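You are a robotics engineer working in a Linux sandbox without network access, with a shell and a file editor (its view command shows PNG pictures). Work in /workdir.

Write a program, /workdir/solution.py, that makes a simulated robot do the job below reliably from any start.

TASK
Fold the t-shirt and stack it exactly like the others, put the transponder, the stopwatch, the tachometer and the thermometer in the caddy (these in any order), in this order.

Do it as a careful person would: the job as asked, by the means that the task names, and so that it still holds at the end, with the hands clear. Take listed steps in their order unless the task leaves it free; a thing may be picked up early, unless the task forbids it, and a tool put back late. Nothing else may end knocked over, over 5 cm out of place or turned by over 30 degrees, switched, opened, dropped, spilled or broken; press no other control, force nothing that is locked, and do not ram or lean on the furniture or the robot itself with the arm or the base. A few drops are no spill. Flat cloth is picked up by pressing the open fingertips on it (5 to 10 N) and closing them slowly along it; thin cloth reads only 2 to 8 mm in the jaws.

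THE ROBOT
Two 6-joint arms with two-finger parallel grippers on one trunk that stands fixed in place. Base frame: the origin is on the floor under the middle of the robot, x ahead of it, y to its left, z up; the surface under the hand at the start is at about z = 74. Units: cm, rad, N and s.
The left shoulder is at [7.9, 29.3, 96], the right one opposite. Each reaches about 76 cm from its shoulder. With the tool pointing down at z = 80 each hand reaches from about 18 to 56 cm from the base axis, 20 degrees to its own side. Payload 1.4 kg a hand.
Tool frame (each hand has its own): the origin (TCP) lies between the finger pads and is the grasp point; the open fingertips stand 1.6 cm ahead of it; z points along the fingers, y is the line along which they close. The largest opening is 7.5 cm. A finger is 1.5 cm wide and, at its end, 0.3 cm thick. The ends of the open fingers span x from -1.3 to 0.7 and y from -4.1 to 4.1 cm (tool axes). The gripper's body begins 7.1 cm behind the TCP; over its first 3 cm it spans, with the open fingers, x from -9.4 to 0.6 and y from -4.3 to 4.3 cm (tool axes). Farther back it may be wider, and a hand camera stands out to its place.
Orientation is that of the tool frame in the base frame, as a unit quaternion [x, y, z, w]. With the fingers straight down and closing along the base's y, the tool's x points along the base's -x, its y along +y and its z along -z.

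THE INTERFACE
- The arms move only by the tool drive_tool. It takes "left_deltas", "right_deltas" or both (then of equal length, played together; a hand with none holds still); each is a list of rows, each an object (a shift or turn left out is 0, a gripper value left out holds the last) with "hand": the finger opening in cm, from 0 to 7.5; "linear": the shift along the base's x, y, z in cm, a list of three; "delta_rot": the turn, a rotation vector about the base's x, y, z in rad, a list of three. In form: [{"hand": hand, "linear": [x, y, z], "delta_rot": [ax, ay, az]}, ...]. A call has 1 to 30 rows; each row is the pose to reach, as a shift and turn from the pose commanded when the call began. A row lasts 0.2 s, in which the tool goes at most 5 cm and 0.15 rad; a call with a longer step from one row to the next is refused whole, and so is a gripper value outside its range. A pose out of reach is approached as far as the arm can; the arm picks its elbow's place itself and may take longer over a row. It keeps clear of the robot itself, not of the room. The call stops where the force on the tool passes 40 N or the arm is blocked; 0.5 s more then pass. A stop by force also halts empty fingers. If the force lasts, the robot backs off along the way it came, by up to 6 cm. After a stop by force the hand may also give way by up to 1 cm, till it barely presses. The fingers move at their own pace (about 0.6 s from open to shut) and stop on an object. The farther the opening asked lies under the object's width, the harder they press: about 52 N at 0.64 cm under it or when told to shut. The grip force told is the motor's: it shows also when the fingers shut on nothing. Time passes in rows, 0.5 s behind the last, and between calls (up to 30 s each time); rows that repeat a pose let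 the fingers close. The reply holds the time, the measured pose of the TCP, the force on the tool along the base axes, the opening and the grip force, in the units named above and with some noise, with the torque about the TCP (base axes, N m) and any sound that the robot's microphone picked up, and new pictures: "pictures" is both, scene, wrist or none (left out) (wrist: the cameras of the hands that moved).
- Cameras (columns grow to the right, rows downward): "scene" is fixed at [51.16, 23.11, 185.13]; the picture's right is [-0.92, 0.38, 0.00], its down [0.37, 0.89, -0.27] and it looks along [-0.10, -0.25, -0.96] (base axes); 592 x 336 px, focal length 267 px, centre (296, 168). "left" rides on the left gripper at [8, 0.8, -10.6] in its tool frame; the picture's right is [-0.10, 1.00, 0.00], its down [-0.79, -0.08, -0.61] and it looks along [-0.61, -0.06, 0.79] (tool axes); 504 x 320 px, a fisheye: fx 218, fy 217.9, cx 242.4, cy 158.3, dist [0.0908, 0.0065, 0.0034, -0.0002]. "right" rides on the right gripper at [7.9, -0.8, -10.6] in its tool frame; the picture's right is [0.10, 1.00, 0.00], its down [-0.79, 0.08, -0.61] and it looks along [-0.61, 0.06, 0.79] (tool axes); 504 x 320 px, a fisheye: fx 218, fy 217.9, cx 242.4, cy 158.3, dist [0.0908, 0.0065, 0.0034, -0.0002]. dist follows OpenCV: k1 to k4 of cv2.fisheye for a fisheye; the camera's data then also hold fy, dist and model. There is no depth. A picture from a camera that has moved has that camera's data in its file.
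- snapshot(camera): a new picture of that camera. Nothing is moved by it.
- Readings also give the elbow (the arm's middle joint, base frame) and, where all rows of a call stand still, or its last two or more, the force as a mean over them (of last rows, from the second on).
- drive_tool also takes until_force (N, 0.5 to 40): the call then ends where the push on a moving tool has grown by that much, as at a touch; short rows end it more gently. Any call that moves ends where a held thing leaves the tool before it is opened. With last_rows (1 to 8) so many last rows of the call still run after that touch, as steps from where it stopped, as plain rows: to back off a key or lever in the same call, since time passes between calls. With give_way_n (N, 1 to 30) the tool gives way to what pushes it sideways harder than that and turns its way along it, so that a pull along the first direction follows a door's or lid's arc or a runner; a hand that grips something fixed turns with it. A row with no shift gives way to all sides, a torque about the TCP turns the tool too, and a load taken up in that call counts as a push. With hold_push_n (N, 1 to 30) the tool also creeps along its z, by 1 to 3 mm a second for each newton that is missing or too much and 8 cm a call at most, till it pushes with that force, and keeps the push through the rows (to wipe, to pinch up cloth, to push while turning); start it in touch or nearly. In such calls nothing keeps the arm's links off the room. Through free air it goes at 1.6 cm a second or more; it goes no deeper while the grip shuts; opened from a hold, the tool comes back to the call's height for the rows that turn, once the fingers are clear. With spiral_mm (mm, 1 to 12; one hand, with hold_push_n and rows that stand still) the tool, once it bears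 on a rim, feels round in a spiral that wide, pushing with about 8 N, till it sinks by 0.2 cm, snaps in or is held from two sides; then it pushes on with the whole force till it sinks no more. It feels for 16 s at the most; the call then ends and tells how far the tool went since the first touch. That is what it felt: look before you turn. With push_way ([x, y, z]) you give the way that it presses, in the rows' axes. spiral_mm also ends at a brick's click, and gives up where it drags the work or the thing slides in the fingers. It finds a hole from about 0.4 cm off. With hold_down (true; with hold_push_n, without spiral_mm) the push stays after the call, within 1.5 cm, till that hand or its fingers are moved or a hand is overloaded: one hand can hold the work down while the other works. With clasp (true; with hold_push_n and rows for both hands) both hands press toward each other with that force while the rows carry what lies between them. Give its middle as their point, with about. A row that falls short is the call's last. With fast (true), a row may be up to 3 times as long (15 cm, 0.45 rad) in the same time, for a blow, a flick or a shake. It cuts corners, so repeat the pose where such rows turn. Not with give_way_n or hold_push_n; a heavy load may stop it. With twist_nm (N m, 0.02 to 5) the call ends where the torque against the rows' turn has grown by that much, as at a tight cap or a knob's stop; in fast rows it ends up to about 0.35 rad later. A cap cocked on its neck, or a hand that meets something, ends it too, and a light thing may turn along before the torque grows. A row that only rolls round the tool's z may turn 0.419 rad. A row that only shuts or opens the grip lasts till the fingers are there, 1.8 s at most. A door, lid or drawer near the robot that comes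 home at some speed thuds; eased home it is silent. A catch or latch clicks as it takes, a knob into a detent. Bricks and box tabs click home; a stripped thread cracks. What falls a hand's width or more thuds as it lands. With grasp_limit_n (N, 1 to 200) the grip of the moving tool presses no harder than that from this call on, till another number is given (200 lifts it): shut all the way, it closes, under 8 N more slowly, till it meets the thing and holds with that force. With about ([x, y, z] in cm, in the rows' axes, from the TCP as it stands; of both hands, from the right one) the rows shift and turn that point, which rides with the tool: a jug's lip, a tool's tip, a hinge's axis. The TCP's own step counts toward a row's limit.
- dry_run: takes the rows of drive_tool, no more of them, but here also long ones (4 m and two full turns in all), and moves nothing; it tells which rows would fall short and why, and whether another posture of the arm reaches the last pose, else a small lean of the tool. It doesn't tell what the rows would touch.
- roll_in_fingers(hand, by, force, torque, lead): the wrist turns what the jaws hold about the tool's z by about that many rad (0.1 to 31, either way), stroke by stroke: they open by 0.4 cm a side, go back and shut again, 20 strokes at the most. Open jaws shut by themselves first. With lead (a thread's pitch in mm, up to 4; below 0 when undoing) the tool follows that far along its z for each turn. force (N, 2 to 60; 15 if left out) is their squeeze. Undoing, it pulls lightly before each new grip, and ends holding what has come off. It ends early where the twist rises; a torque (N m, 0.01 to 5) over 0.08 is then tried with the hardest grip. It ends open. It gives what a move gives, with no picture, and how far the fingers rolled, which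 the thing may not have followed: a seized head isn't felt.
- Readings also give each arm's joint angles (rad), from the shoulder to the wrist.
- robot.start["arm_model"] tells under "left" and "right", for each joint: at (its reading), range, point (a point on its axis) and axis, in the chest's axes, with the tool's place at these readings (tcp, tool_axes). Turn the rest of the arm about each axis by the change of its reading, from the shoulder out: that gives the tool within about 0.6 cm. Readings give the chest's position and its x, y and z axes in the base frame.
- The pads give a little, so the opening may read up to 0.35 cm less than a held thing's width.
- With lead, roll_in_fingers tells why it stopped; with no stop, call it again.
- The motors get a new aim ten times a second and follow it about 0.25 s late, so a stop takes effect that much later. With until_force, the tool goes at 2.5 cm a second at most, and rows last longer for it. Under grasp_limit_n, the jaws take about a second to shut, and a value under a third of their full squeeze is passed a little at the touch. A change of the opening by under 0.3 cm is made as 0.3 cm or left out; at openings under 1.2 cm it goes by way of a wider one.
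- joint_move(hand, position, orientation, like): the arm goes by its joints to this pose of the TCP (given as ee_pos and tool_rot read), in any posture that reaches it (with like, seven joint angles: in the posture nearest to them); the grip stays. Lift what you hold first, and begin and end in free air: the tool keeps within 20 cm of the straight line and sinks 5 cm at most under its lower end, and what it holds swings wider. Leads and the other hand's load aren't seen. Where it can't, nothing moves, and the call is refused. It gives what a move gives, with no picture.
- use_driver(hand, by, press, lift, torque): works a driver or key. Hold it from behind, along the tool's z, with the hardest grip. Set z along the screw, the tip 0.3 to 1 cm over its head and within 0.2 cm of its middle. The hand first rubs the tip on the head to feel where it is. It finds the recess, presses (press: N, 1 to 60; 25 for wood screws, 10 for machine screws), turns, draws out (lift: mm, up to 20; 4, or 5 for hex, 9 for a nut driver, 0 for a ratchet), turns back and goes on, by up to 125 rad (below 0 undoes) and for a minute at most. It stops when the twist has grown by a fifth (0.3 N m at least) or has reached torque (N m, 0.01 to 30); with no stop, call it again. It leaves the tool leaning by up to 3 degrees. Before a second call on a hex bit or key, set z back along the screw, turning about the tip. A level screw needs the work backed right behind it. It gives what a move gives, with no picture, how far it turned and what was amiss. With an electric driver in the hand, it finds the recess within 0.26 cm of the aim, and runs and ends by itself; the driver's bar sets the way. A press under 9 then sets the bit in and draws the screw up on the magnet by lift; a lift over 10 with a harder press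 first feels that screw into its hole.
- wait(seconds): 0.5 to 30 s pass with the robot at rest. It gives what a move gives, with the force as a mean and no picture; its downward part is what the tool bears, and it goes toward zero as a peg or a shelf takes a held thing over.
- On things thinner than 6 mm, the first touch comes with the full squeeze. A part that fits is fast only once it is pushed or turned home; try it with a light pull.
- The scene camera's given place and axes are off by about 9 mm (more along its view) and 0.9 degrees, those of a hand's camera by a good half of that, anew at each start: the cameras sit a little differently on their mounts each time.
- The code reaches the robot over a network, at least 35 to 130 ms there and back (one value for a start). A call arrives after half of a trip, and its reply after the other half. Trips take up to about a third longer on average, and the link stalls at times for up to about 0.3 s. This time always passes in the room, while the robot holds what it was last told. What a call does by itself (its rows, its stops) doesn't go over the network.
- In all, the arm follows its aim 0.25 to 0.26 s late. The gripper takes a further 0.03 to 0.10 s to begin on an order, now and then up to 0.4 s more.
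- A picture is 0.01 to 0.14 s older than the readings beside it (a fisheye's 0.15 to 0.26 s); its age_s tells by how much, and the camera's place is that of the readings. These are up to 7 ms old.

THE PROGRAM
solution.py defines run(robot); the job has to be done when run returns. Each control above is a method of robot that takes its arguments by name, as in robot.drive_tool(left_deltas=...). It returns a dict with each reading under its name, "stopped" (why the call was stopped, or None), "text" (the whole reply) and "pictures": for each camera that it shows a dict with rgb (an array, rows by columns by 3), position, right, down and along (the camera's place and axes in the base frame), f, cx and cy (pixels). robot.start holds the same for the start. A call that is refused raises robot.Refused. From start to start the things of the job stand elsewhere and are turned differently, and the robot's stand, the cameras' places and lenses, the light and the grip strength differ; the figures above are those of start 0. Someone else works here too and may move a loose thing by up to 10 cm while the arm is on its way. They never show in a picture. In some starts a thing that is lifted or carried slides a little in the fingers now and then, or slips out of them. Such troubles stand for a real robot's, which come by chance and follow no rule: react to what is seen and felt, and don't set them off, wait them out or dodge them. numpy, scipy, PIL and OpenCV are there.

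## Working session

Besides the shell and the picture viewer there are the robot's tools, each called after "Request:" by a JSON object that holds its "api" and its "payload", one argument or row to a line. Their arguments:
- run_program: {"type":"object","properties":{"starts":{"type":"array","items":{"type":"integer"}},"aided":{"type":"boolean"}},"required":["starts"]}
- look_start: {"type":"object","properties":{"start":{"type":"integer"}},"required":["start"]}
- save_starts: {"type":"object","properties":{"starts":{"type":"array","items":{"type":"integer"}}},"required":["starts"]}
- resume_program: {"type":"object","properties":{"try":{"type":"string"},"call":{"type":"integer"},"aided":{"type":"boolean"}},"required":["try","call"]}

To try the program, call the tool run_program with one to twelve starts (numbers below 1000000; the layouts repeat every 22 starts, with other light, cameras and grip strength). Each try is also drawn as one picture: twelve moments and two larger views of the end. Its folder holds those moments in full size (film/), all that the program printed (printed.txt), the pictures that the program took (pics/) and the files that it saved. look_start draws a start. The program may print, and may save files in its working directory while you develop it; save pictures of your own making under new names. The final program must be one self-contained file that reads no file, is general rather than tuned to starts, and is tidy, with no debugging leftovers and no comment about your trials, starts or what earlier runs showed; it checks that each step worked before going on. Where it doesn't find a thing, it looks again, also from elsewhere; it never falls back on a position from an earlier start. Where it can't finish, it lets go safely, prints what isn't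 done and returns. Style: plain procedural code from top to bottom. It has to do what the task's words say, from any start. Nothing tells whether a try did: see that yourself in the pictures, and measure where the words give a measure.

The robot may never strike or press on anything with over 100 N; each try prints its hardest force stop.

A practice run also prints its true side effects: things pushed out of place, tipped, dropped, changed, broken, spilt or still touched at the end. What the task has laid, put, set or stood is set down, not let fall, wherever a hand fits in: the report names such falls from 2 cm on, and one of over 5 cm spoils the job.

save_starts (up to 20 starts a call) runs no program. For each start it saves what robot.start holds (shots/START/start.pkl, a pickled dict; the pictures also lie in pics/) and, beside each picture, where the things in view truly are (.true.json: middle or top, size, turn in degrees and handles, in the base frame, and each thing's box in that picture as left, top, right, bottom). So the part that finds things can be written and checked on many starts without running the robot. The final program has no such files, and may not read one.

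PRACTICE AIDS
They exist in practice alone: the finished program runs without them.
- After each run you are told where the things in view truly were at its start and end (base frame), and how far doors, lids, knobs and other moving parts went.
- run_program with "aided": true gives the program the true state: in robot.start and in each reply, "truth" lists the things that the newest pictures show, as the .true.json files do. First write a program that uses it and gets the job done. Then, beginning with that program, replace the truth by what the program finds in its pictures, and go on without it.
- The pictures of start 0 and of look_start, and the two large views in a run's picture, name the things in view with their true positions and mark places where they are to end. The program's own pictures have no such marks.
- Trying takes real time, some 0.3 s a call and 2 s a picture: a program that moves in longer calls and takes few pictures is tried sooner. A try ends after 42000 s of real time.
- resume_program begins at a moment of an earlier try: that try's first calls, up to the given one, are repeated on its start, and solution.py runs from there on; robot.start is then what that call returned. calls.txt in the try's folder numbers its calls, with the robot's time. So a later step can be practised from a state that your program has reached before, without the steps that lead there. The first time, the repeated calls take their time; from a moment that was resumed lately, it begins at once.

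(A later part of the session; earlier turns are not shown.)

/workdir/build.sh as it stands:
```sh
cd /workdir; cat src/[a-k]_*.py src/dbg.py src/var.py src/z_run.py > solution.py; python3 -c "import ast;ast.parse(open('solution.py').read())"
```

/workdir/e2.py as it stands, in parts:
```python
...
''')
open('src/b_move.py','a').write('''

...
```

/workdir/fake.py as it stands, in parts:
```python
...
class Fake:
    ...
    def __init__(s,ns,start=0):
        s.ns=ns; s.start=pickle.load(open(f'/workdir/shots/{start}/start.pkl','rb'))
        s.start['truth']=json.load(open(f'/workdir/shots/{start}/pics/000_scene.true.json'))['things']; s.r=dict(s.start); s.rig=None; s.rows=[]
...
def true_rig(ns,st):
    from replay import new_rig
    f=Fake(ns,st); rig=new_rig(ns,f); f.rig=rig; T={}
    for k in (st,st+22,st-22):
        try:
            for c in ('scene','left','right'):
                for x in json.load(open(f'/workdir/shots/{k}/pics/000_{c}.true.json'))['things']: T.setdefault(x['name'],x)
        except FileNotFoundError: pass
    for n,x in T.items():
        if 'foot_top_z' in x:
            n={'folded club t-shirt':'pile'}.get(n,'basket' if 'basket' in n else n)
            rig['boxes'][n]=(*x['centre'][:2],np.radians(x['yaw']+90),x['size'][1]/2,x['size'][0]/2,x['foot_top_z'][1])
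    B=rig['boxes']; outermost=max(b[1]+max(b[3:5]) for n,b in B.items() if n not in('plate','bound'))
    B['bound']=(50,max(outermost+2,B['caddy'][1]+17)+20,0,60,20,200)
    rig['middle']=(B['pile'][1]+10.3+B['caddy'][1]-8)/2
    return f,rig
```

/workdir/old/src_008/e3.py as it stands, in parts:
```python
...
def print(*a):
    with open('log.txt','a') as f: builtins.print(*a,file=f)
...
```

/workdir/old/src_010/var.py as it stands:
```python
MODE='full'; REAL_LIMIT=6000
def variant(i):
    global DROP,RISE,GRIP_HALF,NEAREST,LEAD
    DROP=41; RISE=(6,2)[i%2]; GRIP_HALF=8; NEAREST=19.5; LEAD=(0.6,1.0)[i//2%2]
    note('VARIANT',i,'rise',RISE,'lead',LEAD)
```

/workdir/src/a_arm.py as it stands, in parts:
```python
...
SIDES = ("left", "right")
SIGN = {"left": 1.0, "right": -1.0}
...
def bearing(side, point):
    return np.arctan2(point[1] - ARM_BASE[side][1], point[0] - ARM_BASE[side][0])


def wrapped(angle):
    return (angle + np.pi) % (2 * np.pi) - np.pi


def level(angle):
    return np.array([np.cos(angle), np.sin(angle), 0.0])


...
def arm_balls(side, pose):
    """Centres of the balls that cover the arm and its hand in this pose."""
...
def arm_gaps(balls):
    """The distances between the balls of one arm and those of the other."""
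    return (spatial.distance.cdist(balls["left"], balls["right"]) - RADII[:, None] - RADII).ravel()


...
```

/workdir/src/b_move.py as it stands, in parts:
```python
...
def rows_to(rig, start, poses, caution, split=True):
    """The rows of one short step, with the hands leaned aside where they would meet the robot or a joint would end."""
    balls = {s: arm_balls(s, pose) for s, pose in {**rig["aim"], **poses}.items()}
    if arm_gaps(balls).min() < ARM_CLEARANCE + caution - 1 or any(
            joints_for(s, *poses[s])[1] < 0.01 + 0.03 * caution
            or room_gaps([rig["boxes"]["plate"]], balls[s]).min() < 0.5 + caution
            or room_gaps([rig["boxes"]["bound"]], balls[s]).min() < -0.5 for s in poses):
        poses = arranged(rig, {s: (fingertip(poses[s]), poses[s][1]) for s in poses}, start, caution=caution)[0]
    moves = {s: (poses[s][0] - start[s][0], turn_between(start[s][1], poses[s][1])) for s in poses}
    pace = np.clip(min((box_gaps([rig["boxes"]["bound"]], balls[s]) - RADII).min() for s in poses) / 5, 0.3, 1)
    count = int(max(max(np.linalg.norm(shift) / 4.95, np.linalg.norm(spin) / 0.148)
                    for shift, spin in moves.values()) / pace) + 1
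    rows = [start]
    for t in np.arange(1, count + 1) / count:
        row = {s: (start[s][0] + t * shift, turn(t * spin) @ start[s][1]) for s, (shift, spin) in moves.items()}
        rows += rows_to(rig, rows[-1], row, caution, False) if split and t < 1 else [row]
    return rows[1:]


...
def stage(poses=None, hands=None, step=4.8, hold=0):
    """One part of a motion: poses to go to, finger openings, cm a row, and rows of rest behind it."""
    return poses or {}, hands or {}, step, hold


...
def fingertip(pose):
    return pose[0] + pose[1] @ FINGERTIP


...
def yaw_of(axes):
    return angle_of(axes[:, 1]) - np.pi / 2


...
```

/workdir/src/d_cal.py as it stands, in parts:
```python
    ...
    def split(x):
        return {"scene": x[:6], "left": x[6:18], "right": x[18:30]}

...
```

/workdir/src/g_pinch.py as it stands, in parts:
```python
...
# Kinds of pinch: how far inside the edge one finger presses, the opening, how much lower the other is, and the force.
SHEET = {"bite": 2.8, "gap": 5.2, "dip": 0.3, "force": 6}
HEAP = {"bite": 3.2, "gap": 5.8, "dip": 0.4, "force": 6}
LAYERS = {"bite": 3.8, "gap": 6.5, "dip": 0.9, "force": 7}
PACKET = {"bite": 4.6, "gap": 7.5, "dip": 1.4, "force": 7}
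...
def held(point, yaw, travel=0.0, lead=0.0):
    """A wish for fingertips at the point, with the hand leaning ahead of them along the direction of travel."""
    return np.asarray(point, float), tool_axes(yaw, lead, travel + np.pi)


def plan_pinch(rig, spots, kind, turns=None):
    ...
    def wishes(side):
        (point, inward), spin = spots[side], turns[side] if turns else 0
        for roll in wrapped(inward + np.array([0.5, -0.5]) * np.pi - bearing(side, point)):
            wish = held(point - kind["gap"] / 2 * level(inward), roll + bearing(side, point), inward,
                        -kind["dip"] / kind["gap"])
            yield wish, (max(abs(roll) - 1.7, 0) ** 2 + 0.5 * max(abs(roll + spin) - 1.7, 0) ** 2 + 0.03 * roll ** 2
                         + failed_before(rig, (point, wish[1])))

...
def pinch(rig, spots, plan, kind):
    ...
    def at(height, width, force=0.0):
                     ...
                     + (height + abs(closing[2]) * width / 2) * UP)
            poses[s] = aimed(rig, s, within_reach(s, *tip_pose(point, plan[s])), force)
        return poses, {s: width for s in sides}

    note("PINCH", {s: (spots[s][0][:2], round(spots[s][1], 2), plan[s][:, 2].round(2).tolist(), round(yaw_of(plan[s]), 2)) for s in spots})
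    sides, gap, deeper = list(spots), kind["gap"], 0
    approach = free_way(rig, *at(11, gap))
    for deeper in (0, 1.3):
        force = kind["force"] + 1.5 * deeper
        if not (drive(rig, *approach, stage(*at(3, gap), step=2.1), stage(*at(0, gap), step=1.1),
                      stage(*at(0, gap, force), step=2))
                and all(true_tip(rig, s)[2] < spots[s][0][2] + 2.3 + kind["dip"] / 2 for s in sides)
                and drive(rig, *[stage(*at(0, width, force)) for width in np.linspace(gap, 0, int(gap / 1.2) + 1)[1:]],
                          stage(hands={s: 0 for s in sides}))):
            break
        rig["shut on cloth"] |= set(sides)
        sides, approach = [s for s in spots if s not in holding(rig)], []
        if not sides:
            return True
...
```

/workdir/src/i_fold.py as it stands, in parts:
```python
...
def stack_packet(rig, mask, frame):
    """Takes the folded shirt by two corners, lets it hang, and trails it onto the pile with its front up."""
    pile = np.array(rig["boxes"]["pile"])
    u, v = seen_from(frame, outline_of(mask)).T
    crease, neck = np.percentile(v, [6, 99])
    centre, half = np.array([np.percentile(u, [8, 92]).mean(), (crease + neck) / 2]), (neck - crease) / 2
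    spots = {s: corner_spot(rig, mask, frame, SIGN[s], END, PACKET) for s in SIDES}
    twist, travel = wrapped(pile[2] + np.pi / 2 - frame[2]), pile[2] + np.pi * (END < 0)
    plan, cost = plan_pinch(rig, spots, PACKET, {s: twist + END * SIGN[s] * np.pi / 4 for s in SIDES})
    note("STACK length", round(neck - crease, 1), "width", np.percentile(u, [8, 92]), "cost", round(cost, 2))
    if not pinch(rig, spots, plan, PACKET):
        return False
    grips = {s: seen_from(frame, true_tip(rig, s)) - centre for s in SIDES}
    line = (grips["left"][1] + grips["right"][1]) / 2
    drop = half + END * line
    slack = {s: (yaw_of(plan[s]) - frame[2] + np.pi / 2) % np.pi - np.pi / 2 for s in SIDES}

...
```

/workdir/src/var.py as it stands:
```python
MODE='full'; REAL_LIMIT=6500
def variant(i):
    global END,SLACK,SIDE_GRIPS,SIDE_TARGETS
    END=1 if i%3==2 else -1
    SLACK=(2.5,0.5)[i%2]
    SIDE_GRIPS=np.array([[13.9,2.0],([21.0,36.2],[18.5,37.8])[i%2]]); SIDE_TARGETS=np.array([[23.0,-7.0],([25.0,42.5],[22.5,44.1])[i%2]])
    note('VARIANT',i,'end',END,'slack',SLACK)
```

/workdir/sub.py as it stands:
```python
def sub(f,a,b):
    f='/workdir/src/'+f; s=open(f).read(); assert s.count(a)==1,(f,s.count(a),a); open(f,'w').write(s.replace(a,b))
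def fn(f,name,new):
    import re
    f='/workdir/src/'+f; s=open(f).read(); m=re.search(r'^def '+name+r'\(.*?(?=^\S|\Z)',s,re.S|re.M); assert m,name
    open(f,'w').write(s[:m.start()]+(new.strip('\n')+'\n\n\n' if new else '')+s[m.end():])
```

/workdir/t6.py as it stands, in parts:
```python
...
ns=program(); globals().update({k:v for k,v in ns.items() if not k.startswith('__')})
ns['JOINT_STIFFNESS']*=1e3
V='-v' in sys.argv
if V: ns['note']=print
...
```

```bash
cd /workdir; cat > /tmp/p6.py <<'E'
import sys; sys.path.insert(0,'/workdir')
from sub import *
sub('g_pinch.py','stage(*at(3, gap), step=2), stage(*at(0, gap, force), step=1.2))','stage(*at(3, gap), step=2.1), stage(*at(0, gap), step=1.1),\n                      stage(*at(0, gap, force), step=2))')
sub('g_pinch.py','kind["force"] + 2 * deeper','kind["force"] + 1.5 * deeper')
s=open('/workdir/src/g_pinch.py').read().replace('"force": 7}','"force": 6}').replace('"force": 8}','"force": 7}'); open('/workdir/src/g_pinch.py','w').write(s)
s=open('/workdir/t6.py').read().replace("V='-v'","ns['JOINT_STIFFNESS']*=1e3\nV='-v'"); open('/workdir/t6.py','w').write(s)
s=open('/workdir/fake.py').read().replace("if n!='plate')","if n not in('plate','bound'))"); open('/workdir/fake.py','w').write(s)
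E
python3 /tmp/p6.py; sh build.sh; cat > /tmp/d.py <<'E'
import sys; sys.argv=['t6.py','0']
exec(open('/workdir/t6.py').read())
print([(who.split('/')[-2:],len(tr['left'])-1 or len(tr['right'])-1) for who,tr in f.rows])
for who,tr in f.rows:
    if 'stack_packet/pinch' in who:
        for a,b in zip(tr['left'],tr['right']): print(fingertip(a),a[1][:,2].round(2).tolist(),round(yaw_of(a[1]),2),fingertip(b),b[1][:,2].round(2).tolist(),round(yaw_of(b[1]),2),round(arm_gaps(dict(left=arm_balls('left',a),right=arm_balls('right',b))).min(),1))
        break
E
timeout 200 python3 /tmp/d.py | cut -c1-1530
```

```text
-- 0 middle 3.1
   sim 126.8 cpu 7.9
[(['look_at_shirt', 'withdraw'], 7), (['pick_up_corner', 'pinch'], 19), (['pick_up_corner', 'pinch'], 5), (['open_up', 'take_far_end'], 17), (['open_up', 'take_far_end'], 12), (['take_far_end', 'pinch'], 17), (['take_far_end', 'pinch'], 5), (['open_up', 'glide'], 27), (['open_up', 'let_go'], 8), (['look_at_shirt', 'withdraw'], 10), (['relay', 'pinch'], 21), (['relay', 'pinch'], 5), (['relay', 'glide'], 30), (['relay', 'glide'], 17), (['relay', 'let_go'], 7), (['look_at_shirt', 'withdraw'], 10), (['fold_over', 'pinch'], 21), (['fold_over', 'pinch'], 5), (['fold_over', 'glide'], 15), (['fold_over', 'let_go'], 6), (['look_at_shirt', 'withdraw'], 18), (['fold_over', 'pinch'], 20), (['fold_over', 'pinch'], 5), (['fold_over', 'glide'], 12), (['fold_over', 'let_go'], 6), (['look_at_shirt', 'withdraw'], 14), (['fold_over', 'pinch'], 22), (['fold_over', 'pinch'], 6), (['fold_over', 'glide'], 29), (['fold_over', 'let_go'], 6), (['look_at_shirt', 'withdraw'], 15), (['stack_packet', 'pinch'], 29), (['stack_packet', 'pinch'], 8), (['stack_packet', 'glide'], 30), (['stack_packet', 'glide'], 1), (['stack_packet', 'glide'], 18), (['stack_packet',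 'let_go'], 6), (['overview', 'withdraw'], 11)]
[21.8 40.7 99.4] [0.0, -0.0, -1.0] 0.0 [ 21.8 -34.9  99.4] [0.0, 0.0, -1.0] -0.0 47.1
[23.5 38.7 98.6] [-0.0, 0.0, -1.0] -0.14 [ 22.5 -32.7  98.7] [0.02, -0.0, -1.0] -0.07 47.9
[25.2 36.7 97.9] [0.0, 0.01, -1.0] -0.28 [ 23.3 -30.4  97.9] [0.03, 0.0, -1.0] -0.13 48.7
[26.9 34.6 97.1] [0.0, 0.01, -1.0] -0.42 [ 24.  -28.2  97.2] [0.05, 0.0, -1.0] -0.2 49.1
[28.7 32.6 96.3] [0.0, 0.02, -1.0] -0.57 [ 24.7 -25.9  96.4] [0.07, 0.01, -1.0] -0.26 47.4
[30.4 30.6 95.5] [0.01, 0.02, -1.0] -0.71 [ 25.4 -23.7  95.7] [0.08, 0.01, -1.0] -0.32 43.5
[32.1 28.5 94.8] [0.01, 0.03, -1.0] -0.85 [ 26.2 -21.4  95. ] [0.1, 0.02, -0.99] -0.39 38.8
[33.9 26.5 94. ] [0.01, 0.03, -1.0] -0.99 [ 26.9 -19.2  94.2] [0.11, 0.03, -0.99] -0.45 34.0
[35.6 24.5 93.2] [0.02, 0.04, -1.0] -1.13 [ 27.6 -16.9  93.5] [0.13, 0.05, -0.99] -0.52 29.3
[37.3 22.4 92.5] [0.02, 0.04, -1.0] -1.27 [ 28.4 -14.7  92.8] [0.14, 0.06, -0.99] -0.58 25.0
[39.1 20.4 91.7] [0.03, 0.04, -1.0] -1.41 [ 29.1 -12.4  92.1] [0.15, 0.07, -0.99] -0.65 20.9
[40.8 18.3 90.9] [0.03, 0.04, -1.0] -1.56 [ 29.8 -10.2  91.3] [0.16, 0.09, -0.98] -0.71 17.2
[42.6 16.3 90.2] [0.04, 0.05, -1.0] -1.7 [30.5 -7.9 90.6] [0.17, 0.11, -0.98] -0.78 13.7
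[44.3 14.2 89.4] [0.04, 0.05, -1.0] -1.84 [31.3 -5.6 89.9] [0.18, 0.13, -0.98] -0.84 10.3
[46.  12.1 88.6] [0.05, 0.05, -1.0] -1.98 [32.  -3.4 89.1] [0.18, 0.15, -0.97] -0.91 7.3
[47.8 10.1 87.8] [0.05, 0.05, -1.0] -2.12 [32.7 -1.1 88.4] [0.18, 0.17, -0.97] -0.98 4.7
[49.5  8.  87.1] [0.06, 0.05, -1.0] -2.26 [33.4  1.2 87.7] [0.19, 0.19, -0.96] -1.05 2.9
[51.3  5.9 86.3] [0.04, 0.02, -1.0] -2.26 [34.1  3.4 87. ] [0.2, 0.26, -0.95] -1.13 3.6
[51.8  5.2 86.1] [0.05, 0.01, -1.0] -2.34 [34.3  4.2 86.7] [0.16, 0.36, -0.92] -1.17 3.3
[52.4  4.5 85.8] [0.05, -0.0, -1.0] -2.43 [34.6  4.9 86.5] [0.13, 0.47, -0.88] -1.22 3.3
[53.   3.8 85.5] [0.05, -0.01, -1.0] -2.51 [34.8  5.7 86.3] [0.1, 0.56, -0.82] -1.26 3.6
[53.   3.8 83.5] [0.02, -0.01, -1.0] -2.53 [34.8  5.7 84.3] [0.11, 0.5, -0.86] -1.24 3.6
[53.   3.8 82.5] [0.01, -0.0, -1.0] -2.53 [34.8  5.7 83.3] [0.14, 0.43, -0.89] -1.23 3.5
[52.9  3.8 81.5] [0.01, 0.0, -1.0] -2.53 [34.8  5.7 82.3] [0.16, 0.35, -0.92] -1.21 3.6
[52.9  3.9 79.5] [-0.01, 0.01, -1.0] -2.53 [34.8  5.7 80.3] [0.14, 0.36, -0.92] -1.22 3.6
[52.9  3.9 77.5] [-0.02, 0.02, -1.0] -2.53 [34.8  5.7 78.3] [0.14, 0.34, -0.93] -1.21 3.6
[52.9  3.9 76.5] [-0.03, 0.01, -1.0] -2.52 [34.8  5.7 77.3] [0.12, 0.41, -0.91] -1.17 3.6
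[52.9  3.9 75.5] [0.01, 0.04, -1.0] -2.54 [34.8  5.7 76.3] [0.18, 0.29, -0.94] -1.19 3.6
[52.9  3.9 74.5] [0.01, 0.04, -1.0] -2.54 [34.8  5.7 75.3] [0.18, 0.28, -0.94] -1.19 3.6
[52.9  3.9 74.5] [0.02, 0.05, -1.0] -2.54 [34.8  5.7 75.3] [0.18, 0.28, -0.94] -1.19 3.6
```

```bash
cd /workdir; cat > /tmp/p7.py <<'E'
import sys; sys.path.insert(0,'/workdir')
from sub import *
sub('g_pinch.py','wish = held(point - kind["gap"] / 2 * level(inward),','wish = held(point - 1.5 * level(inward),')
sub('b_move.py','for s in poses}, start, caution=caution)[0]','for s in poses}, start, 3, caution)[0]')
sub('i_fold.py','''{s: twist + END * SIGN[s] * np.pi / 4 for s in SIDES})''','''{s: twist - END * SIGN[s] * np.pi / 4 - bearing(s, pile)
                                                 + bearing(s, spots[s][0]) for s in SIDES})''')
E
python3 /tmp/p7.py; sh build.sh; cat > t9.py <<'E'
exec(open('/workdir/t6.py').read())
for who,tr in f.rows:
    if 'stack_packet/glide' in who or 'stack_packet/let_go' in who:
        print(who)
        for a,b in list(zip(tr['left'],tr['right']))[::3]: print('  ',fingertip(a),a[1][:,2].round(2).tolist(),round(wrapped(yaw_of(a[1])),2),fingertip(b),b[1][:,2].round(2).tolist(),round(wrapped(yaw_of(b[1])),2),round(arm_gaps(dict(left=arm_balls('left',a),right=arm_balls('right',b))).min(),1))
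E
timeout 200 python3 t9.py 0| cut -c1-200; timeout 200 python3 t9.py 4| cut -c1-200
```

```text
-- 0 middle 3.1
   sim 126.8 cpu 9.5
stack_packet/glide
   [50.8  7.  74.3] [-0.24, -0.23, -0.94] -2.21 [38.2  7.  74.3] [0.16, 0.21, -0.96] -1.2 3.6
   [50.8  8.  82. ] [-0.23, -0.31, -0.92] -2.31 [38.2  8.  82. ] [0.24, 0.1, -0.96] -1.13 3.6
   [50.8 12.2 90.5] [-0.12, -0.47, -0.88] -2.17 [38.2 12.2 90.5] [0.01, 0.35, -0.94] -1.12 3.0
   [50.5 13.9 97.4] [-0.01, -0.5, -0.86] -2.1 [38.3 12.5 97.4] [-0.11, 0.49, -0.86] -1.04 3.4
   [ 49.5  10.4 101.1] [0.09, -0.38, -0.92] -2.14 [ 38.7   4.8 101.1] [-0.06, 0.44, -0.89] -0.84 3.4
   [ 48.4   6.8 102.3] [0.14, -0.36, -0.92] -2.1 [ 39.3  -1.2 102.3] [-0.01, 0.42, -0.91] -0.48 3.6
   [ 47.1   3.1 102.3] [0.14, -0.39, -0.91] -2.03 [ 40.2  -6.3 102.3] [0.04, 0.4, -0.91] -0.03 4.0
   [ 45.8  -0.7 102.3] [0.13, -0.42, -0.9] -1.96 [ 41.  -11.5 102.3] [0.08, 0.38, -0.92] 0.4 3.8
   [ 44.6  -4.4 102.3] [0.12, -0.46, -0.88] -1.89 [ 41.9 -16.7 102.3] [0.12, 0.36, -0.93] 0.8 3.6
   [ 43.2 -13.3 102.3] [0.2, -0.6, -0.77] -1.74 [ 42.3 -25.7 102.3] [0.17, 0.27, -0.95] 1.07 3.6
   [ 41.9 -22.3 102.3] [0.23, -0.75, -0.62] -1.59 [ 42.8 -34.7 102.3] [0.19, 0.17, -0.97] 1.36 4.1
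stack_packet/glide
   [ 41.9 -22.3 102.3] [0.23, -0.75, -0.62] -1.59 [ 42.8 -34.7 102.3] [0.19, 0.17, -0.97] 1.36 4.1
   [ 44.  -24.9 101.3] [0.27, -0.8, -0.53] -1.42 [ 45.6 -37.4 101.3] [0.17, 0.07, -0.98] 1.59 3.8
stack_packet/glide
   [ 45.4 -24.7 100.8] [0.29, -0.8, -0.52] -1.37 [ 46.9 -37.2 100.8] [0.15, 0.04, -0.99] 1.65 3.6
   [ 42.4 -25.1  96.8] [0.26, -0.74, -0.61] -1.36 [ 43.9 -37.6  96.8] [0.07, 0.14, -0.99] 1.69 3.6
   [ 36.9 -25.8  93.5] [0.26, -0.69, -0.68] -1.52 [ 38.4 -38.2  93.5] [0.12, 0.2, -0.97] 1.62 3.5
   [ 31.4 -26.5  90.2] [0.27, -0.63, -0.73] -1.72 [ 32.9 -38.9  90.2] [0.18, 0.26, -0.95] 1.55 3.6
   [ 27.1 -27.   86.2] [0.16, -0.69, -0.71] -1.76 [ 28.7 -39.4  86.2] [0.37, 0.23, -0.9] 1.39 3.6
   [ 23.6 -27.4  82.8] [0.0, -0.71, -0.7] -1.8 [ 25.1 -39.9  82.8] [0.38, 0.21, -0.9] 1.31 3.7
   [ 21.3 -27.7  80.4] [-0.24, -0.68, -0.69] -1.79 [ 22.9 -40.2  80.4] [0.06, 0.24, -0.97] 1.38 3.6
stack_packet/let_go
   [ 21.3 -27.7  80.4] [-0.24, -0.68, -0.69] -1.79 [ 22.9 -40.2  80.4] [0.06, 0.24, -0.97] 1.38 3.6
   [ 20.8 -26.   82.7] [-0.29, -0.67, -0.68] -1.81 [ 21.3 -42.3  82.7] [-0.1, 0.22, -0.97] 1.32 7.0
   [ 21.5 -25.2  91.9] [-0.24, -0.68, -0.69] -1.79 [ 21.5 -43.3  91.9] [0.03, 0.17, -0.98] 1.29 8.6
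-- 4 middle -4.4
   sim 128.4 cpu 5.1
stack_packet/glide
   [38.2 -5.2 74.3] [0.15, -0.11, -0.98] 0.84 [50.8 -5.2 74.3] [-0.15, 0.17, -0.97] -1.41 5.5
   [38.2 -6.2 82. ] [0.14, -0.02, -0.99] 0.67 [50.8 -6.2 82. ] [-0.12, 0.16, -0.98] -1.19 3.6
   [ 38.2 -10.5  90.6] [0.35, -0.05, -0.93] 0.56 [ 50.8 -10.5  90.7] [-0.03, 0.32, -0.95] -1.09 3.5
   [ 38.3 -14.   98. ] [0.5, -0.15, -0.86] 0.38 [ 50.4 -15.7  98. ] [0.08, 0.44, -0.9] -1.0 3.6
   [ 38.5 -15.3 101. ] [0.41, -0.32, -0.86] 0.15 [ 49.7 -20.2 101. ] [0.19, 0.37, -0.91] -0.79 3.6
   [ 39.  -17.1 102.5] [0.44, -0.39, -0.81] 0.09 [ 48.8 -24.3 102.6] [0.26, 0.25, -0.93] -0.69 4.7
   [ 40.  -20.3 102.5] [0.5, -0.38, -0.78] 0.53 [ 47.  -29.9 102.6] [0.27, 0.2, -0.94] -0.75 7.0
   [ 41.1 -23.5 102.6] [0.56, -0.37, -0.74] 1.05 [ 45.2 -35.4 102.6] [0.27, 0.16, -0.95] -0.8 6.0
   [ 41.3 -26.  102.5] [0.54, -0.51, -0.66] 0.56 [ 44.6 -37.9 102.5] [0.27, 0.09, -0.96] -0.94 8.6
   [ 41.4 -28.4 102.5] [0.52, -0.64, -0.56] -0.02 [ 44.1 -40.4 102.5] [0.26, 0.03, -0.97] -1.08 7.9
   [ 41.6 -30.8 102.5] [0.48, -0.76, -0.45] -0.56 [ 43.5 -43.  102.5] [0.24, -0.03, -0.97] -1.21 7.2
stack_packet/glide
   [ 41.6 -30.8 102.5] [0.48, -0.76, -0.45] -0.56 [ 43.5 -43.  102.5] [0.24, -0.03, -0.97] -1.21 7.2
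   [ 41.7 -33.2 102.5] [0.42, -0.85, -0.32] -0.94 [ 42.9 -45.5 102.5] [0.22, -0.1, -0.97] -1.35 6.1
   [ 41.9 -35.5 102.5] [0.35, -0.92, -0.18] -1.18 [ 42.4 -48.  102.6] [0.19, -0.16, -0.97] -1.49 5.6
   [ 44.6 -36.3 101.6] [0.35, -0.93, -0.06] -1.21 [ 44.8 -48.8 101.6] [0.19, -0.17, -0.97] -1.55 6.2
stack_packet/glide
   [ 46.  -36.2 101.1] [0.37, -0.93, -0.02] -1.2 [ 46.2 -48.8 101.1] [0.19, -0.17, -0.97] -1.56 6.5
   [ 43.  -36.3  97.1] [0.34, -0.92, -0.2] -1.24 [ 43.2 -48.8  97.1] [0.08, -0.08, -0.99] -1.53 6.5
   [ 37.3 -36.4  93.7] [0.32, -0.87, -0.37] -1.26 [ 37.5 -48.9  93.7] [0.12, -0.04, -0.99] -1.43 5.2
   [ 31.7 -36.5  90.3] [0.3, -0.8, -0.52] -1.31 [ 31.9 -49.   90.3] [0.17, -0.01, -0.99] -1.34 4.0
   [ 27.4 -36.6  86.3] [0.26, -0.76, -0.6] -1.37 [ 27.6 -49.1  86.3] [0.31, 0.06, -0.95] -1.21 4.8
   [ 23.7 -36.6  82.8] [0.12, -0.75, -0.65] -1.49 [ 24.  -49.2  82.8] [0.43, 0.12, -0.9] -1.06 5.8
   [ 21.5 -36.7  80.4] [-0.19, -0.78, -0.6] -1.72 [ 21.7 -49.2  80.4] [0.5, 0.22, -0.84] -0.91 7.6
stack_packet/let_go
   [ 21.5 -36.7  80.4] [-0.19, -0.78, -0.6] -1.72 [ 21.7 -49.2  80.4] [0.5, 0.22, -0.84] -0.91 7.6
   [ 20.8 -34.8  82.7] [-0.27, -0.76, -0.59] -1.75 [ 20.9 -51.1  82.4] [0.5, 0.22, -0.84] -0.91 7.4
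   [ 21.5 -33.9  91.9] [-0.19, -0.78, -0.6] -1.72 [ 21.5 -52.1  91.4] [0.5, 0.22, -0.84] -0.91 6.9
```

```bash
cd /workdir && sh build.sh && wc -l solution.py src/*.py && ls
```

```text
  1621 solution.py
   158 src/a_arm.py
   213 src/b_move.py
   105 src/c_cam.py
   120 src/d_cal.py
    60 src/dbg.py
    90 src/e_shape.py
   141 src/f_room.py
   119 src/g_pinch.py
   238 src/h_spread.py
   153 src/i_fold.py
   201 src/k_items.py
     7 src/var.py
    16 src/z_run.py
  3242 total
build.sh
cal1.py
cal2.py
cal3.py
cal4.py
cal5.py
cal6.py
ds.py
e1.py
e2.py
ev.py
exp_dry.py
fake.py
fitballs.py
fitballs2.py
g2.py
gapchk.py
lay.py
lg.sh
mont.py
mt.py
old
ortho.py
pics
pinchstat.py
rd.py
replay.py
runs
sheet.py
shots
si.py
solution.py
src
st.py
start0
sub.py
summ.py
sv.py
sv2.py
t4.py
t5.py
t6.py
t7.py
t8.py
t9.py
tpl.py
v
view1.py
view2.py
view3.py
view4.py
view5.py
view6.py
z1.py
z10.py
z11.py
z12.py
z2.py
z3.py
z4.py
z5.py
z6.py
z7.py
z8.py
z9.py
```

```bash
cd /workdir && cat src/a_*.py src/b_*.py
```

```text
import itertools
import re

import numpy as np
import cv2
from scipy import ndimage, optimize, spatial
from scipy.spatial.transform import Rotation

TABLE = 74.0
SIDES = ("left", "right")
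SIGN = {"left": 1.0, "right": -1.0}
OTHER = {"left": "right", "right": "left"}
UP = np.array([0.0, 0.0, 1.0])

# ---------------------------------------------------------------- arm geometry

ARM_BASE = {"left": np.array([6.0, 30.0, 96.0]), "right": np.array([6.0, -30.0, 96.0])}
UPPER_ARM, FOREARM, FOREARM_BEND, WRIST_LINK = 26.4, 25.23, 0.2402, 7.4
TOOL_OFFSET = np.array([4.39, 0.0, 16.64])
JOINT_LOW = np.array([-2.5, -1.53, 0.42, -1.535, -1.53, -2.059])
JOINT_HIGH = np.array([2.5, 2.05, 3.05, 1.535, 1.53, 2.059])
ROLL_LIMIT = 1.96


def unit(v):
    v = np.asarray(v, float)
    return v / max(np.linalg.norm(v), 1e-9)


def turn(vector):
    return cv2.Rodrigues(np.asarray(vector, float))[0]


def arm_chain(side, q):
    """Shoulder, elbow, wrist, wrist centre and TCP, and the tool's axes, for six joint angles."""
    out = np.array([np.cos(q[0]), np.sin(q[0]), 0.0])
    across = np.array([-out[1], out[0], 0.0])
    shoulder = ARM_BASE[side] + 2.0 * out
    elbow = shoulder + UPPER_ARM * (np.sin(q[1]) * out + np.cos(q[1]) * UP)
    bend = q[1] + q[2] - FOREARM_BEND
    wrist = elbow + FOREARM * (np.sin(bend) * out + np.cos(bend) * UP)
    pitch = q[1] + q[2] + q[3]
    link = np.sin(pitch) * out + np.cos(pitch) * UP
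    centre = wrist + WRIST_LINK * link
    z = np.cos(q[4]) * link + np.sin(q[4]) * across
    x, y = np.cos(pitch) * out - np.sin(pitch) * UP, np.cos(q[4]) * across - np.sin(q[4]) * link
    axes = np.array([x, y, z]).T @ turn(q[5] * UP)
    return np.array([shoulder, elbow, wrist, centre, centre + axes @ TOOL_OFFSET]), axes


def joints_for(side, position, axes):
    """Joint angles for a tool pose and their margin to the limits (below 0: out of reach)."""
    centre = position - axes @ TOOL_OFFSET - ARM_BASE[side]
    yaw = np.arctan2(centre[1], centre[0])
    out = np.array([np.cos(yaw), np.sin(yaw), 0.0])
    across = np.array([-out[1], out[0], 0.0])
    z = axes[:, 2]
    pitch = np.arctan2(z @ out, z[2]) % (2 * np.pi)
    r = centre @ out - 2.0 - WRIST_LINK * np.sin(pitch)
    h = centre[2] - WRIST_LINK * np.cos(pitch)
    cosine = (r * r + h * h - UPPER_ARM ** 2 - FOREARM ** 2) / (2 * UPPER_ARM * FOREARM)
    bend = np.arccos(np.clip(cosine, -1, 1)) - 5 * max(cosine - 1, 0)
    lean = np.arctan2(r, h) - np.arctan2(FOREARM * np.sin(bend), UPPER_ARM + FOREARM * np.cos(bend))
    x = np.cos(pitch) * out - np.sin(pitch) * UP
    roll = np.arctan2(-axes[:, 1] @ x, axes[:, 0] @ x)
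    q = np.array([yaw, lean, bend + FOREARM_BEND, pitch - lean - bend - FOREARM_BEND,
                  np.arcsin(np.clip(z @ across, -1, 1)), roll])
    return q, min((q - JOINT_LOW).min(), (JOINT_HIGH - q).min())


def tool_axes(yaw=0.0, tilt=0.0, heading=None):
    """Fingers down, turned by yaw about the vertical, then leaned by tilt toward heading."""
    heading = yaw if heading is None else heading
    lean = turn(tilt * np.array([np.sin(heading), -np.cos(heading), 0.0]))
    return lean @ turn(yaw * UP) @ np.diag([-1.0, 1.0, -1.0])


def bearing(side, point):
    return np.arctan2(point[1] - ARM_BASE[side][1], point[0] - ARM_BASE[side][0])


def wrapped(angle):
    return (angle + np.pi) % (2 * np.pi) - np.pi


def level(angle):
    return np.array([np.cos(angle), np.sin(angle), 0.0])


def angle_of(vector):
    return np.arctan2(vector[1], vector[0])


def leaned(side, position, axes, lean):
    """The tool's axes leaned away from the shoulder and rolled into the wrist's range, and their margin."""
    axes = turn(lean * level(bearing(side, position) - np.pi / 2)) @ axes
    q, margin = joints_for(side, position, axes)
    for _ in range(3):
        if abs(q[5]) > ROLL_LIMIT + 0.02:
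            axes = axes @ turn((np.sign(q[5]) * ROLL_LIMIT - q[5]) * UP)
            q, margin = joints_for(side, position, axes)
    return axes, margin


def within_reach(side, position, axes, margin=0.04):
    """The pose, with the fingers leaned only as far as the arm's reach demands."""
    position = np.asarray(position, float)
    for lean in sorted(0.12 * np.arange(-6, 19), key=abs):
        if leaned(side, position, axes, lean)[1] >= margin:
            for step in np.sign(lean) * np.array([0.06, 0.03, 0.015]) if lean else ():
                if leaned(side, position, axes, lean - step)[1] >= margin:
                    lean -= step
            return position, leaned(side, position, axes, lean)[0]
    return position, axes


def pose_at(side, position, yaw=None, tilt=0.0):
    heading = bearing(side, position)
    return within_reach(side, position, tool_axes(heading if yaw is None else yaw, tilt, heading))


# Balls that cover an arm: link (upper arm, forearm, wrist, hand), place across and along the link, and radius.
BALLS = np.array([(0, 0, 26.6 * t, 5.5) for t in np.linspace(0, 1, 7)]
                 + [(1, 3.3 - 2 * t, 6.8 + 18.6 * t, 4.2) for t in np.linspace(0, 1, 5)]
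                 + [(2, 0, 6.3, 4.2), (2, 6.3, 6.6, 3.5), (3, -0.6, -0.2, 1.6), (3, -2, -5.5, 3.9), (3, -5, -8, 4.6),
                    (3, -4, -13, 3.2), (3, 2.7, -12.9, 1.1), (3, 7.9, -12, 1.9)])
LINKS, RADII = BALLS[:, 0].astype(int), BALLS[:, 3]


def arm_balls(side, pose):
    """Centres of the balls that cover the arm and its hand in this pose."""
    q = joints_for(side, *pose)[0]
    chain = arm_chain(side, q)[0]
    along = np.diff(chain[:4], axis=0) / [[UPPER_ARM], [FOREARM], [WRIST_LINK]]
    across = along @ turn(np.pi / 2 * level(q[0] + np.pi / 2))
    return (np.vstack([chain[:3], pose[0]])[LINKS] + BALLS[:, 1:2] * np.vstack([across, pose[1][:, 0]])[LINKS]
            + BALLS[:, 2:3] * np.vstack([along, pose[1][:, 2]])[LINKS])


def arm_gaps(balls):
    """The distances between the balls of one arm and those of the other."""
    return (spatial.distance.cdist(balls["left"], balls["right"]) - RADII[:, None] - RADII).ravel()


def box_gaps(boxes, points):
    """Distances of points from upright boxes (x, y, angle, half length, half width, top); below 0 inside."""
    boxes, points = np.array(list(boxes)), np.asarray(points)[:, :, None]
    local = (points[:, 0] - boxes[:, 0] + 1j * (points[:, 1] - boxes[:, 1])) * np.exp(-1j * boxes[:, 2])
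    beyond = np.array([np.abs(local.real) - boxes[:, 3], np.abs(local.imag) - boxes[:, 4], points[:, 2] - boxes[:, 5]])
    return (np.linalg.norm(np.maximum(beyond, 0), axis=0) + np.minimum(beyond.max(0), 0)).min(1)


def room_gaps(boxes, balls):
    """The distances of an arm's balls from the boxes, of the hand from the table, and of its camera from the shoulder."""
    return np.hstack([(box_gaps(boxes, balls) - RADII)[6:], (balls[:, 2] - RADII - TABLE)[-4:],
                      np.linalg.norm(balls[-1] - balls[0]) - 7.5])



# ---------------------------------------------------------------- moving

FINGERTIP = np.array([0.2, 0.0, 1.6])
ARM_CLEARANCE, ROOM_CLEARANCE = 3.6, 1.5
JOINT_STIFFNESS = np.repeat([8000.0, 1000.0], 3)
TOUCH_LEVEL = TABLE + 0.3


def measured(rig, side):
    reply = rig["reply"]
    return np.array(reply[side + "_ee_pos"], float), Rotation.from_quat(reply[side + "_tool_rot"]).as_matrix()


def tool_at(side, q):
    chain, axes = arm_chain(side, q)
    return chain[-1], axes


def true_tip(rig, side):
    """Where the fingertips are, with the calibrated errors of the joints allowed for."""
    return fingertip(tool_at(side, joints_for(side, *measured(rig, side))[0] + rig["fixes"][side][:6]))


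def aimed(rig, side, pose, force=0.0):
    """What to command so that the soft arm truly takes this pose and bears down there with that force."""
    q = joints_for(side, *pose)[0]
    heights = np.array([fingertip(tool_at(side, q + step))[2] for step in 0.01 * np.eye(7, 6)])
    give = force * (heights[:6] - heights[6]) / 0.01 / JOINT_STIFFNESS
    return tool_at(side, np.clip(q - rig["fixes"][side][:6] - give, JOINT_LOW + 0.02, JOINT_HIGH - 0.02))


def opening(rig, side):
    return rig["reply"][side + "_finger_gap"]


def turn_between(a, b):
    return Rotation.from_matrix(b @ a.T).as_rotvec()


def leg(start, goals, step):
    """Poses that take the hands together along straight lines, at most step cm at a time."""
    ends = {s: (joints_for(s, *start[s])[0], joints_for(s, *goals[s])[0]) for s in goals}
    track = [goals]
    for _ in range(4):
        worst = max(max(np.linalg.norm(b[s][0] - a[s][0]) / step, np.linalg.norm(turn_between(a[s][1], b[s][1])) / 0.145)
                    for a, b in zip([start] + track, track) for s in goals)
        if worst <= 1 or len(track) > 40:
            break
        count = min(int(np.ceil(len(track) * worst)), 2 * len(track) + 30)
        track = [{s: within_reach(s, start[s][0] + t * (goals[s][0] - start[s][0]), arm_chain(s, a + t * (b - a))[1], 0.02)
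                  for s, (a, b) in ends.items()} for t in np.arange(1, count) / count] + [goals]
    return track


def rows_to(rig, start, poses, caution, split=True):
    """The rows of one short step, with the hands leaned aside where they would meet the robot or a joint would end."""
    balls = {s: arm_balls(s, pose) for s, pose in {**rig["aim"], **poses}.items()}
    if arm_gaps(balls).min() < ARM_CLEARANCE + caution - 1 or any(
            joints_for(s, *poses[s])[1] < 0.01 + 0.03 * caution
            or room_gaps([rig["boxes"]["plate"]], balls[s]).min() < 0.5 + caution
            or room_gaps([rig["boxes"]["bound"]], balls[s]).min() < -0.5 for s in poses):
        poses = arranged(rig, {s: (fingertip(poses[s]), poses[s][1]) for s in poses}, start, 3, caution)[0]
    moves = {s: (poses[s][0] - start[s][0], turn_between(start[s][1], poses[s][1])) for s in poses}
    pace = np.clip(min((box_gaps([rig["boxes"]["bound"]], balls[s]) - RADII).min() for s in poses) / 5, 0.3, 1)
    count = int(max(max(np.linalg.norm(shift) / 4.95, np.linalg.norm(spin) / 0.148)
                    for shift, spin in moves.values()) / pace) + 1
    rows = [start]
    for t in np.arange(1, count + 1) / count:
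        row = {s: (start[s][0] + t * shift, turn(t * spin) @ start[s][1]) for s, (shift, spin) in moves.items()}
        rows += rows_to(rig, rows[-1], row, caution, False) if split and t < 1 else [row]
    return rows[1:]


def safe_rows(rig, steps, caution):
    """The rows, as poses and finger openings, that lead from the commanded poses through these steps."""
    rows, last = [(rig["aim"], {})], None
    for poses, hands in steps:
        rows += [(row, hands) for row in ([rows[-1][0]] if poses is last else rows_to(rig, rows[-1][0], poses, caution))]
        last = poses
    return rows[1:]


def as_deltas(rig, rows):
    return {s + "_deltas": [dict({"hand": float(hands[s])} if s in hands else {},
                                 linear=(poses[s][0] - rig["aim"][s][0]).tolist(),
                                 delta_rot=turn_between(rig["aim"][s][1], poses[s][1]).tolist())
                            for poses, hands in rows] for s in rows[0][0]}


def stage(poses=None, hands=None, step=4.8, hold=0):
    """One part of a motion: poses to go to, finger openings, cm a row, and rows of rest behind it."""
    return poses or {}, hands or {}, step, hold


def drive(rig, *stages, **options):
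    """Plays the stages one after the other, going on where the arm merely lags. False if it met or lost something."""
    now = {s: rig["aim"][s] for s in SIDES if any(s in part[0] or s in part[1] for part in stages)}
    steps, caution = [], 0
    for poses, hands, step, hold in stages:
        for goals in leg(now, poses, step) if poses else []:
            now = {**now, **goals}
            steps.append((now, hands))
        steps += [(now, hands)] * (hold + (not poses))
    rows, hitches = safe_rows(rig, steps, caution), 0
    while rows:
        deltas = as_deltas(rig, rows[:30])
        if caution < 3 and "fall short" in rig["robot"].dry_run(**deltas)["text"]:
            caution += 1.5
            rows = safe_rows(rig, rows, caution)
            continue
        rig["reply"] = reply = rig["robot"].drive_tool(**deltas, **options)
        if not reply["stopped"] and "out of reach" not in reply["text"]:
            rig["aim"].update(rows[:30][-1][0])
            rows = rows[30:]
            continue
        rig["aim"].update({s: measured(rig, s) for s in now})
        rig["aim unsure"], hitches = True, hitches + 1
        last = re.search(r"row (\d+)", reply["text"])
        if not last or hitches > 3 or re.search("on something|force on the tool|left the tool", reply["text"]):
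            return False
        rows = safe_rows(rig, rows[int(last[1]) - bool(reply["stopped"]):], caution + 0.7 * hitches)
    return True


def shifted(rig, sides, shift):
    """The commanded poses of these hands, shifted."""
    return {s: within_reach(s, rig["aim"][s][0] + shift, rig["aim"][s][1]) for s in sides}



def tip_pose(point, axes):
    """The pose that puts the fingertips on this point."""
    return np.asarray(point, float) - axes @ FINGERTIP, axes


def fingertip(pose):
    return pose[0] + pose[1] @ FINGERTIP


def failed_before(rig, pose):
    """How many of the grips that have failed were made in about this pose."""
    return sum(np.linalg.norm(position - pose[0]) < 2.5 and np.linalg.norm(turn_between(axes, pose[1])) < 0.3
               for position, axes in rig["failed grips"])


def yaw_of(axes):
    return angle_of(axes[:, 1]) - np.pi / 2


def arranged(rig, wishes, seeds=None, even=0.0, caution=0.0):
    """Poses with the fingertips on the wished points, turned as near to the wished axes as reach and room allow.

    With even, both fingertips of a hand are kept at one height. Also gives what the compromise costs."""
    seeds = seeds or {s: within_reach(s, *tip_pose(*wish)) for s, wish in wishes.items()}
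    balls, margin = {s: arm_balls(s, rig["aim"][s]) for s in SIDES}, 0.12 + 0.02 * caution

    def poses_at(x):
        return {s: tip_pose(wishes[s][0], turn(spin) @ seeds[s][1]) for s, spin in zip(wishes, x.reshape(-1, 3))}

    def strain(x):
        parts = [0.15 * x]
        for s, pose in poses_at(x).items():
            balls[s], off = arm_balls(s, pose), pose[1] - wishes[s][1]
            q = joints_for(s, *pose)[0]
            parts += [off[:, 1], off[:, 2], 15 * (q - np.clip(q, JOINT_LOW + margin, JOINT_HIGH - margin)),
                      [even * off[2, 1]],
                      1.5 * np.maximum(ROOM_CLEARANCE + caution - room_gaps(rig["boxes"].values(), balls[s]), 0)]
        return np.concatenate(parts + [1.5 * np.maximum(ARM_CLEARANCE + caution - arm_gaps(balls), 0)])

    best = optimize.least_squares(strain, np.full(3 * len(wishes), 0.05), ftol=0.003, max_nfev=25)
    return poses_at(best.x), best.cost


def way_through(rig, path, steps):
    """Stages that take the fingertips through wished points and axes, at so many cm a row."""
    poses, stages = rig["aim"], []
    for wishes, step in zip(path, np.broadcast_to(steps, len(path))):
        poses = arranged(rig, wishes, poses)[0]
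        stages.append(stage({s: aimed(rig, s, pose) for s, pose in poses.items()}, step=step))
    return stages


def glide(rig, path, steps=4.0):
    return drive(rig, *way_through(rig, path, steps))


def free_way(rig, goals, hands=None, hold=0):
    """Stages that take empty hands to these poses: together if they keep clear so, else one after the other."""
    def clearance(order):
        now, gaps = dict(rig["aim"]), [ARM_CLEARANCE - 0.7]
        for part in order:
            for row in leg(now, part, 4.8):
                now = {**now, **row}
                gaps.append(arm_gaps({s: arm_balls(s, now[s]) for s in SIDES}).min())
        return min(gaps)

    order = [goals]
    if len(goals) > 1 and clearance(order) < ARM_CLEARANCE - 0.7:
        order = max([order] + [[{s: goals[s]}, {OTHER[s]: goals[OTHER[s]]}] for s in SIDES], key=clearance)
    return [stage(part, hands) for part in order[:-1]] + [stage(order[-1], hands, hold=hold)]



def withdraw(rig, goals, hands=None):
    """Takes the empty hands up and to poses in free air; after a stop, their readings there tell what is commanded."""
    low = [s for s in goals if measured(rig, s)[0][2] < TABLE + 9]
    if low:
        drive(rig, stage(shifted(rig, low, 9 * UP), step=2.5))
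    if drive(rig, *free_way(rig, goals, hands)) and rig.pop("aim unsure", False):
        rig["aim"] = {s: measured(rig, s) for s in SIDES}
```

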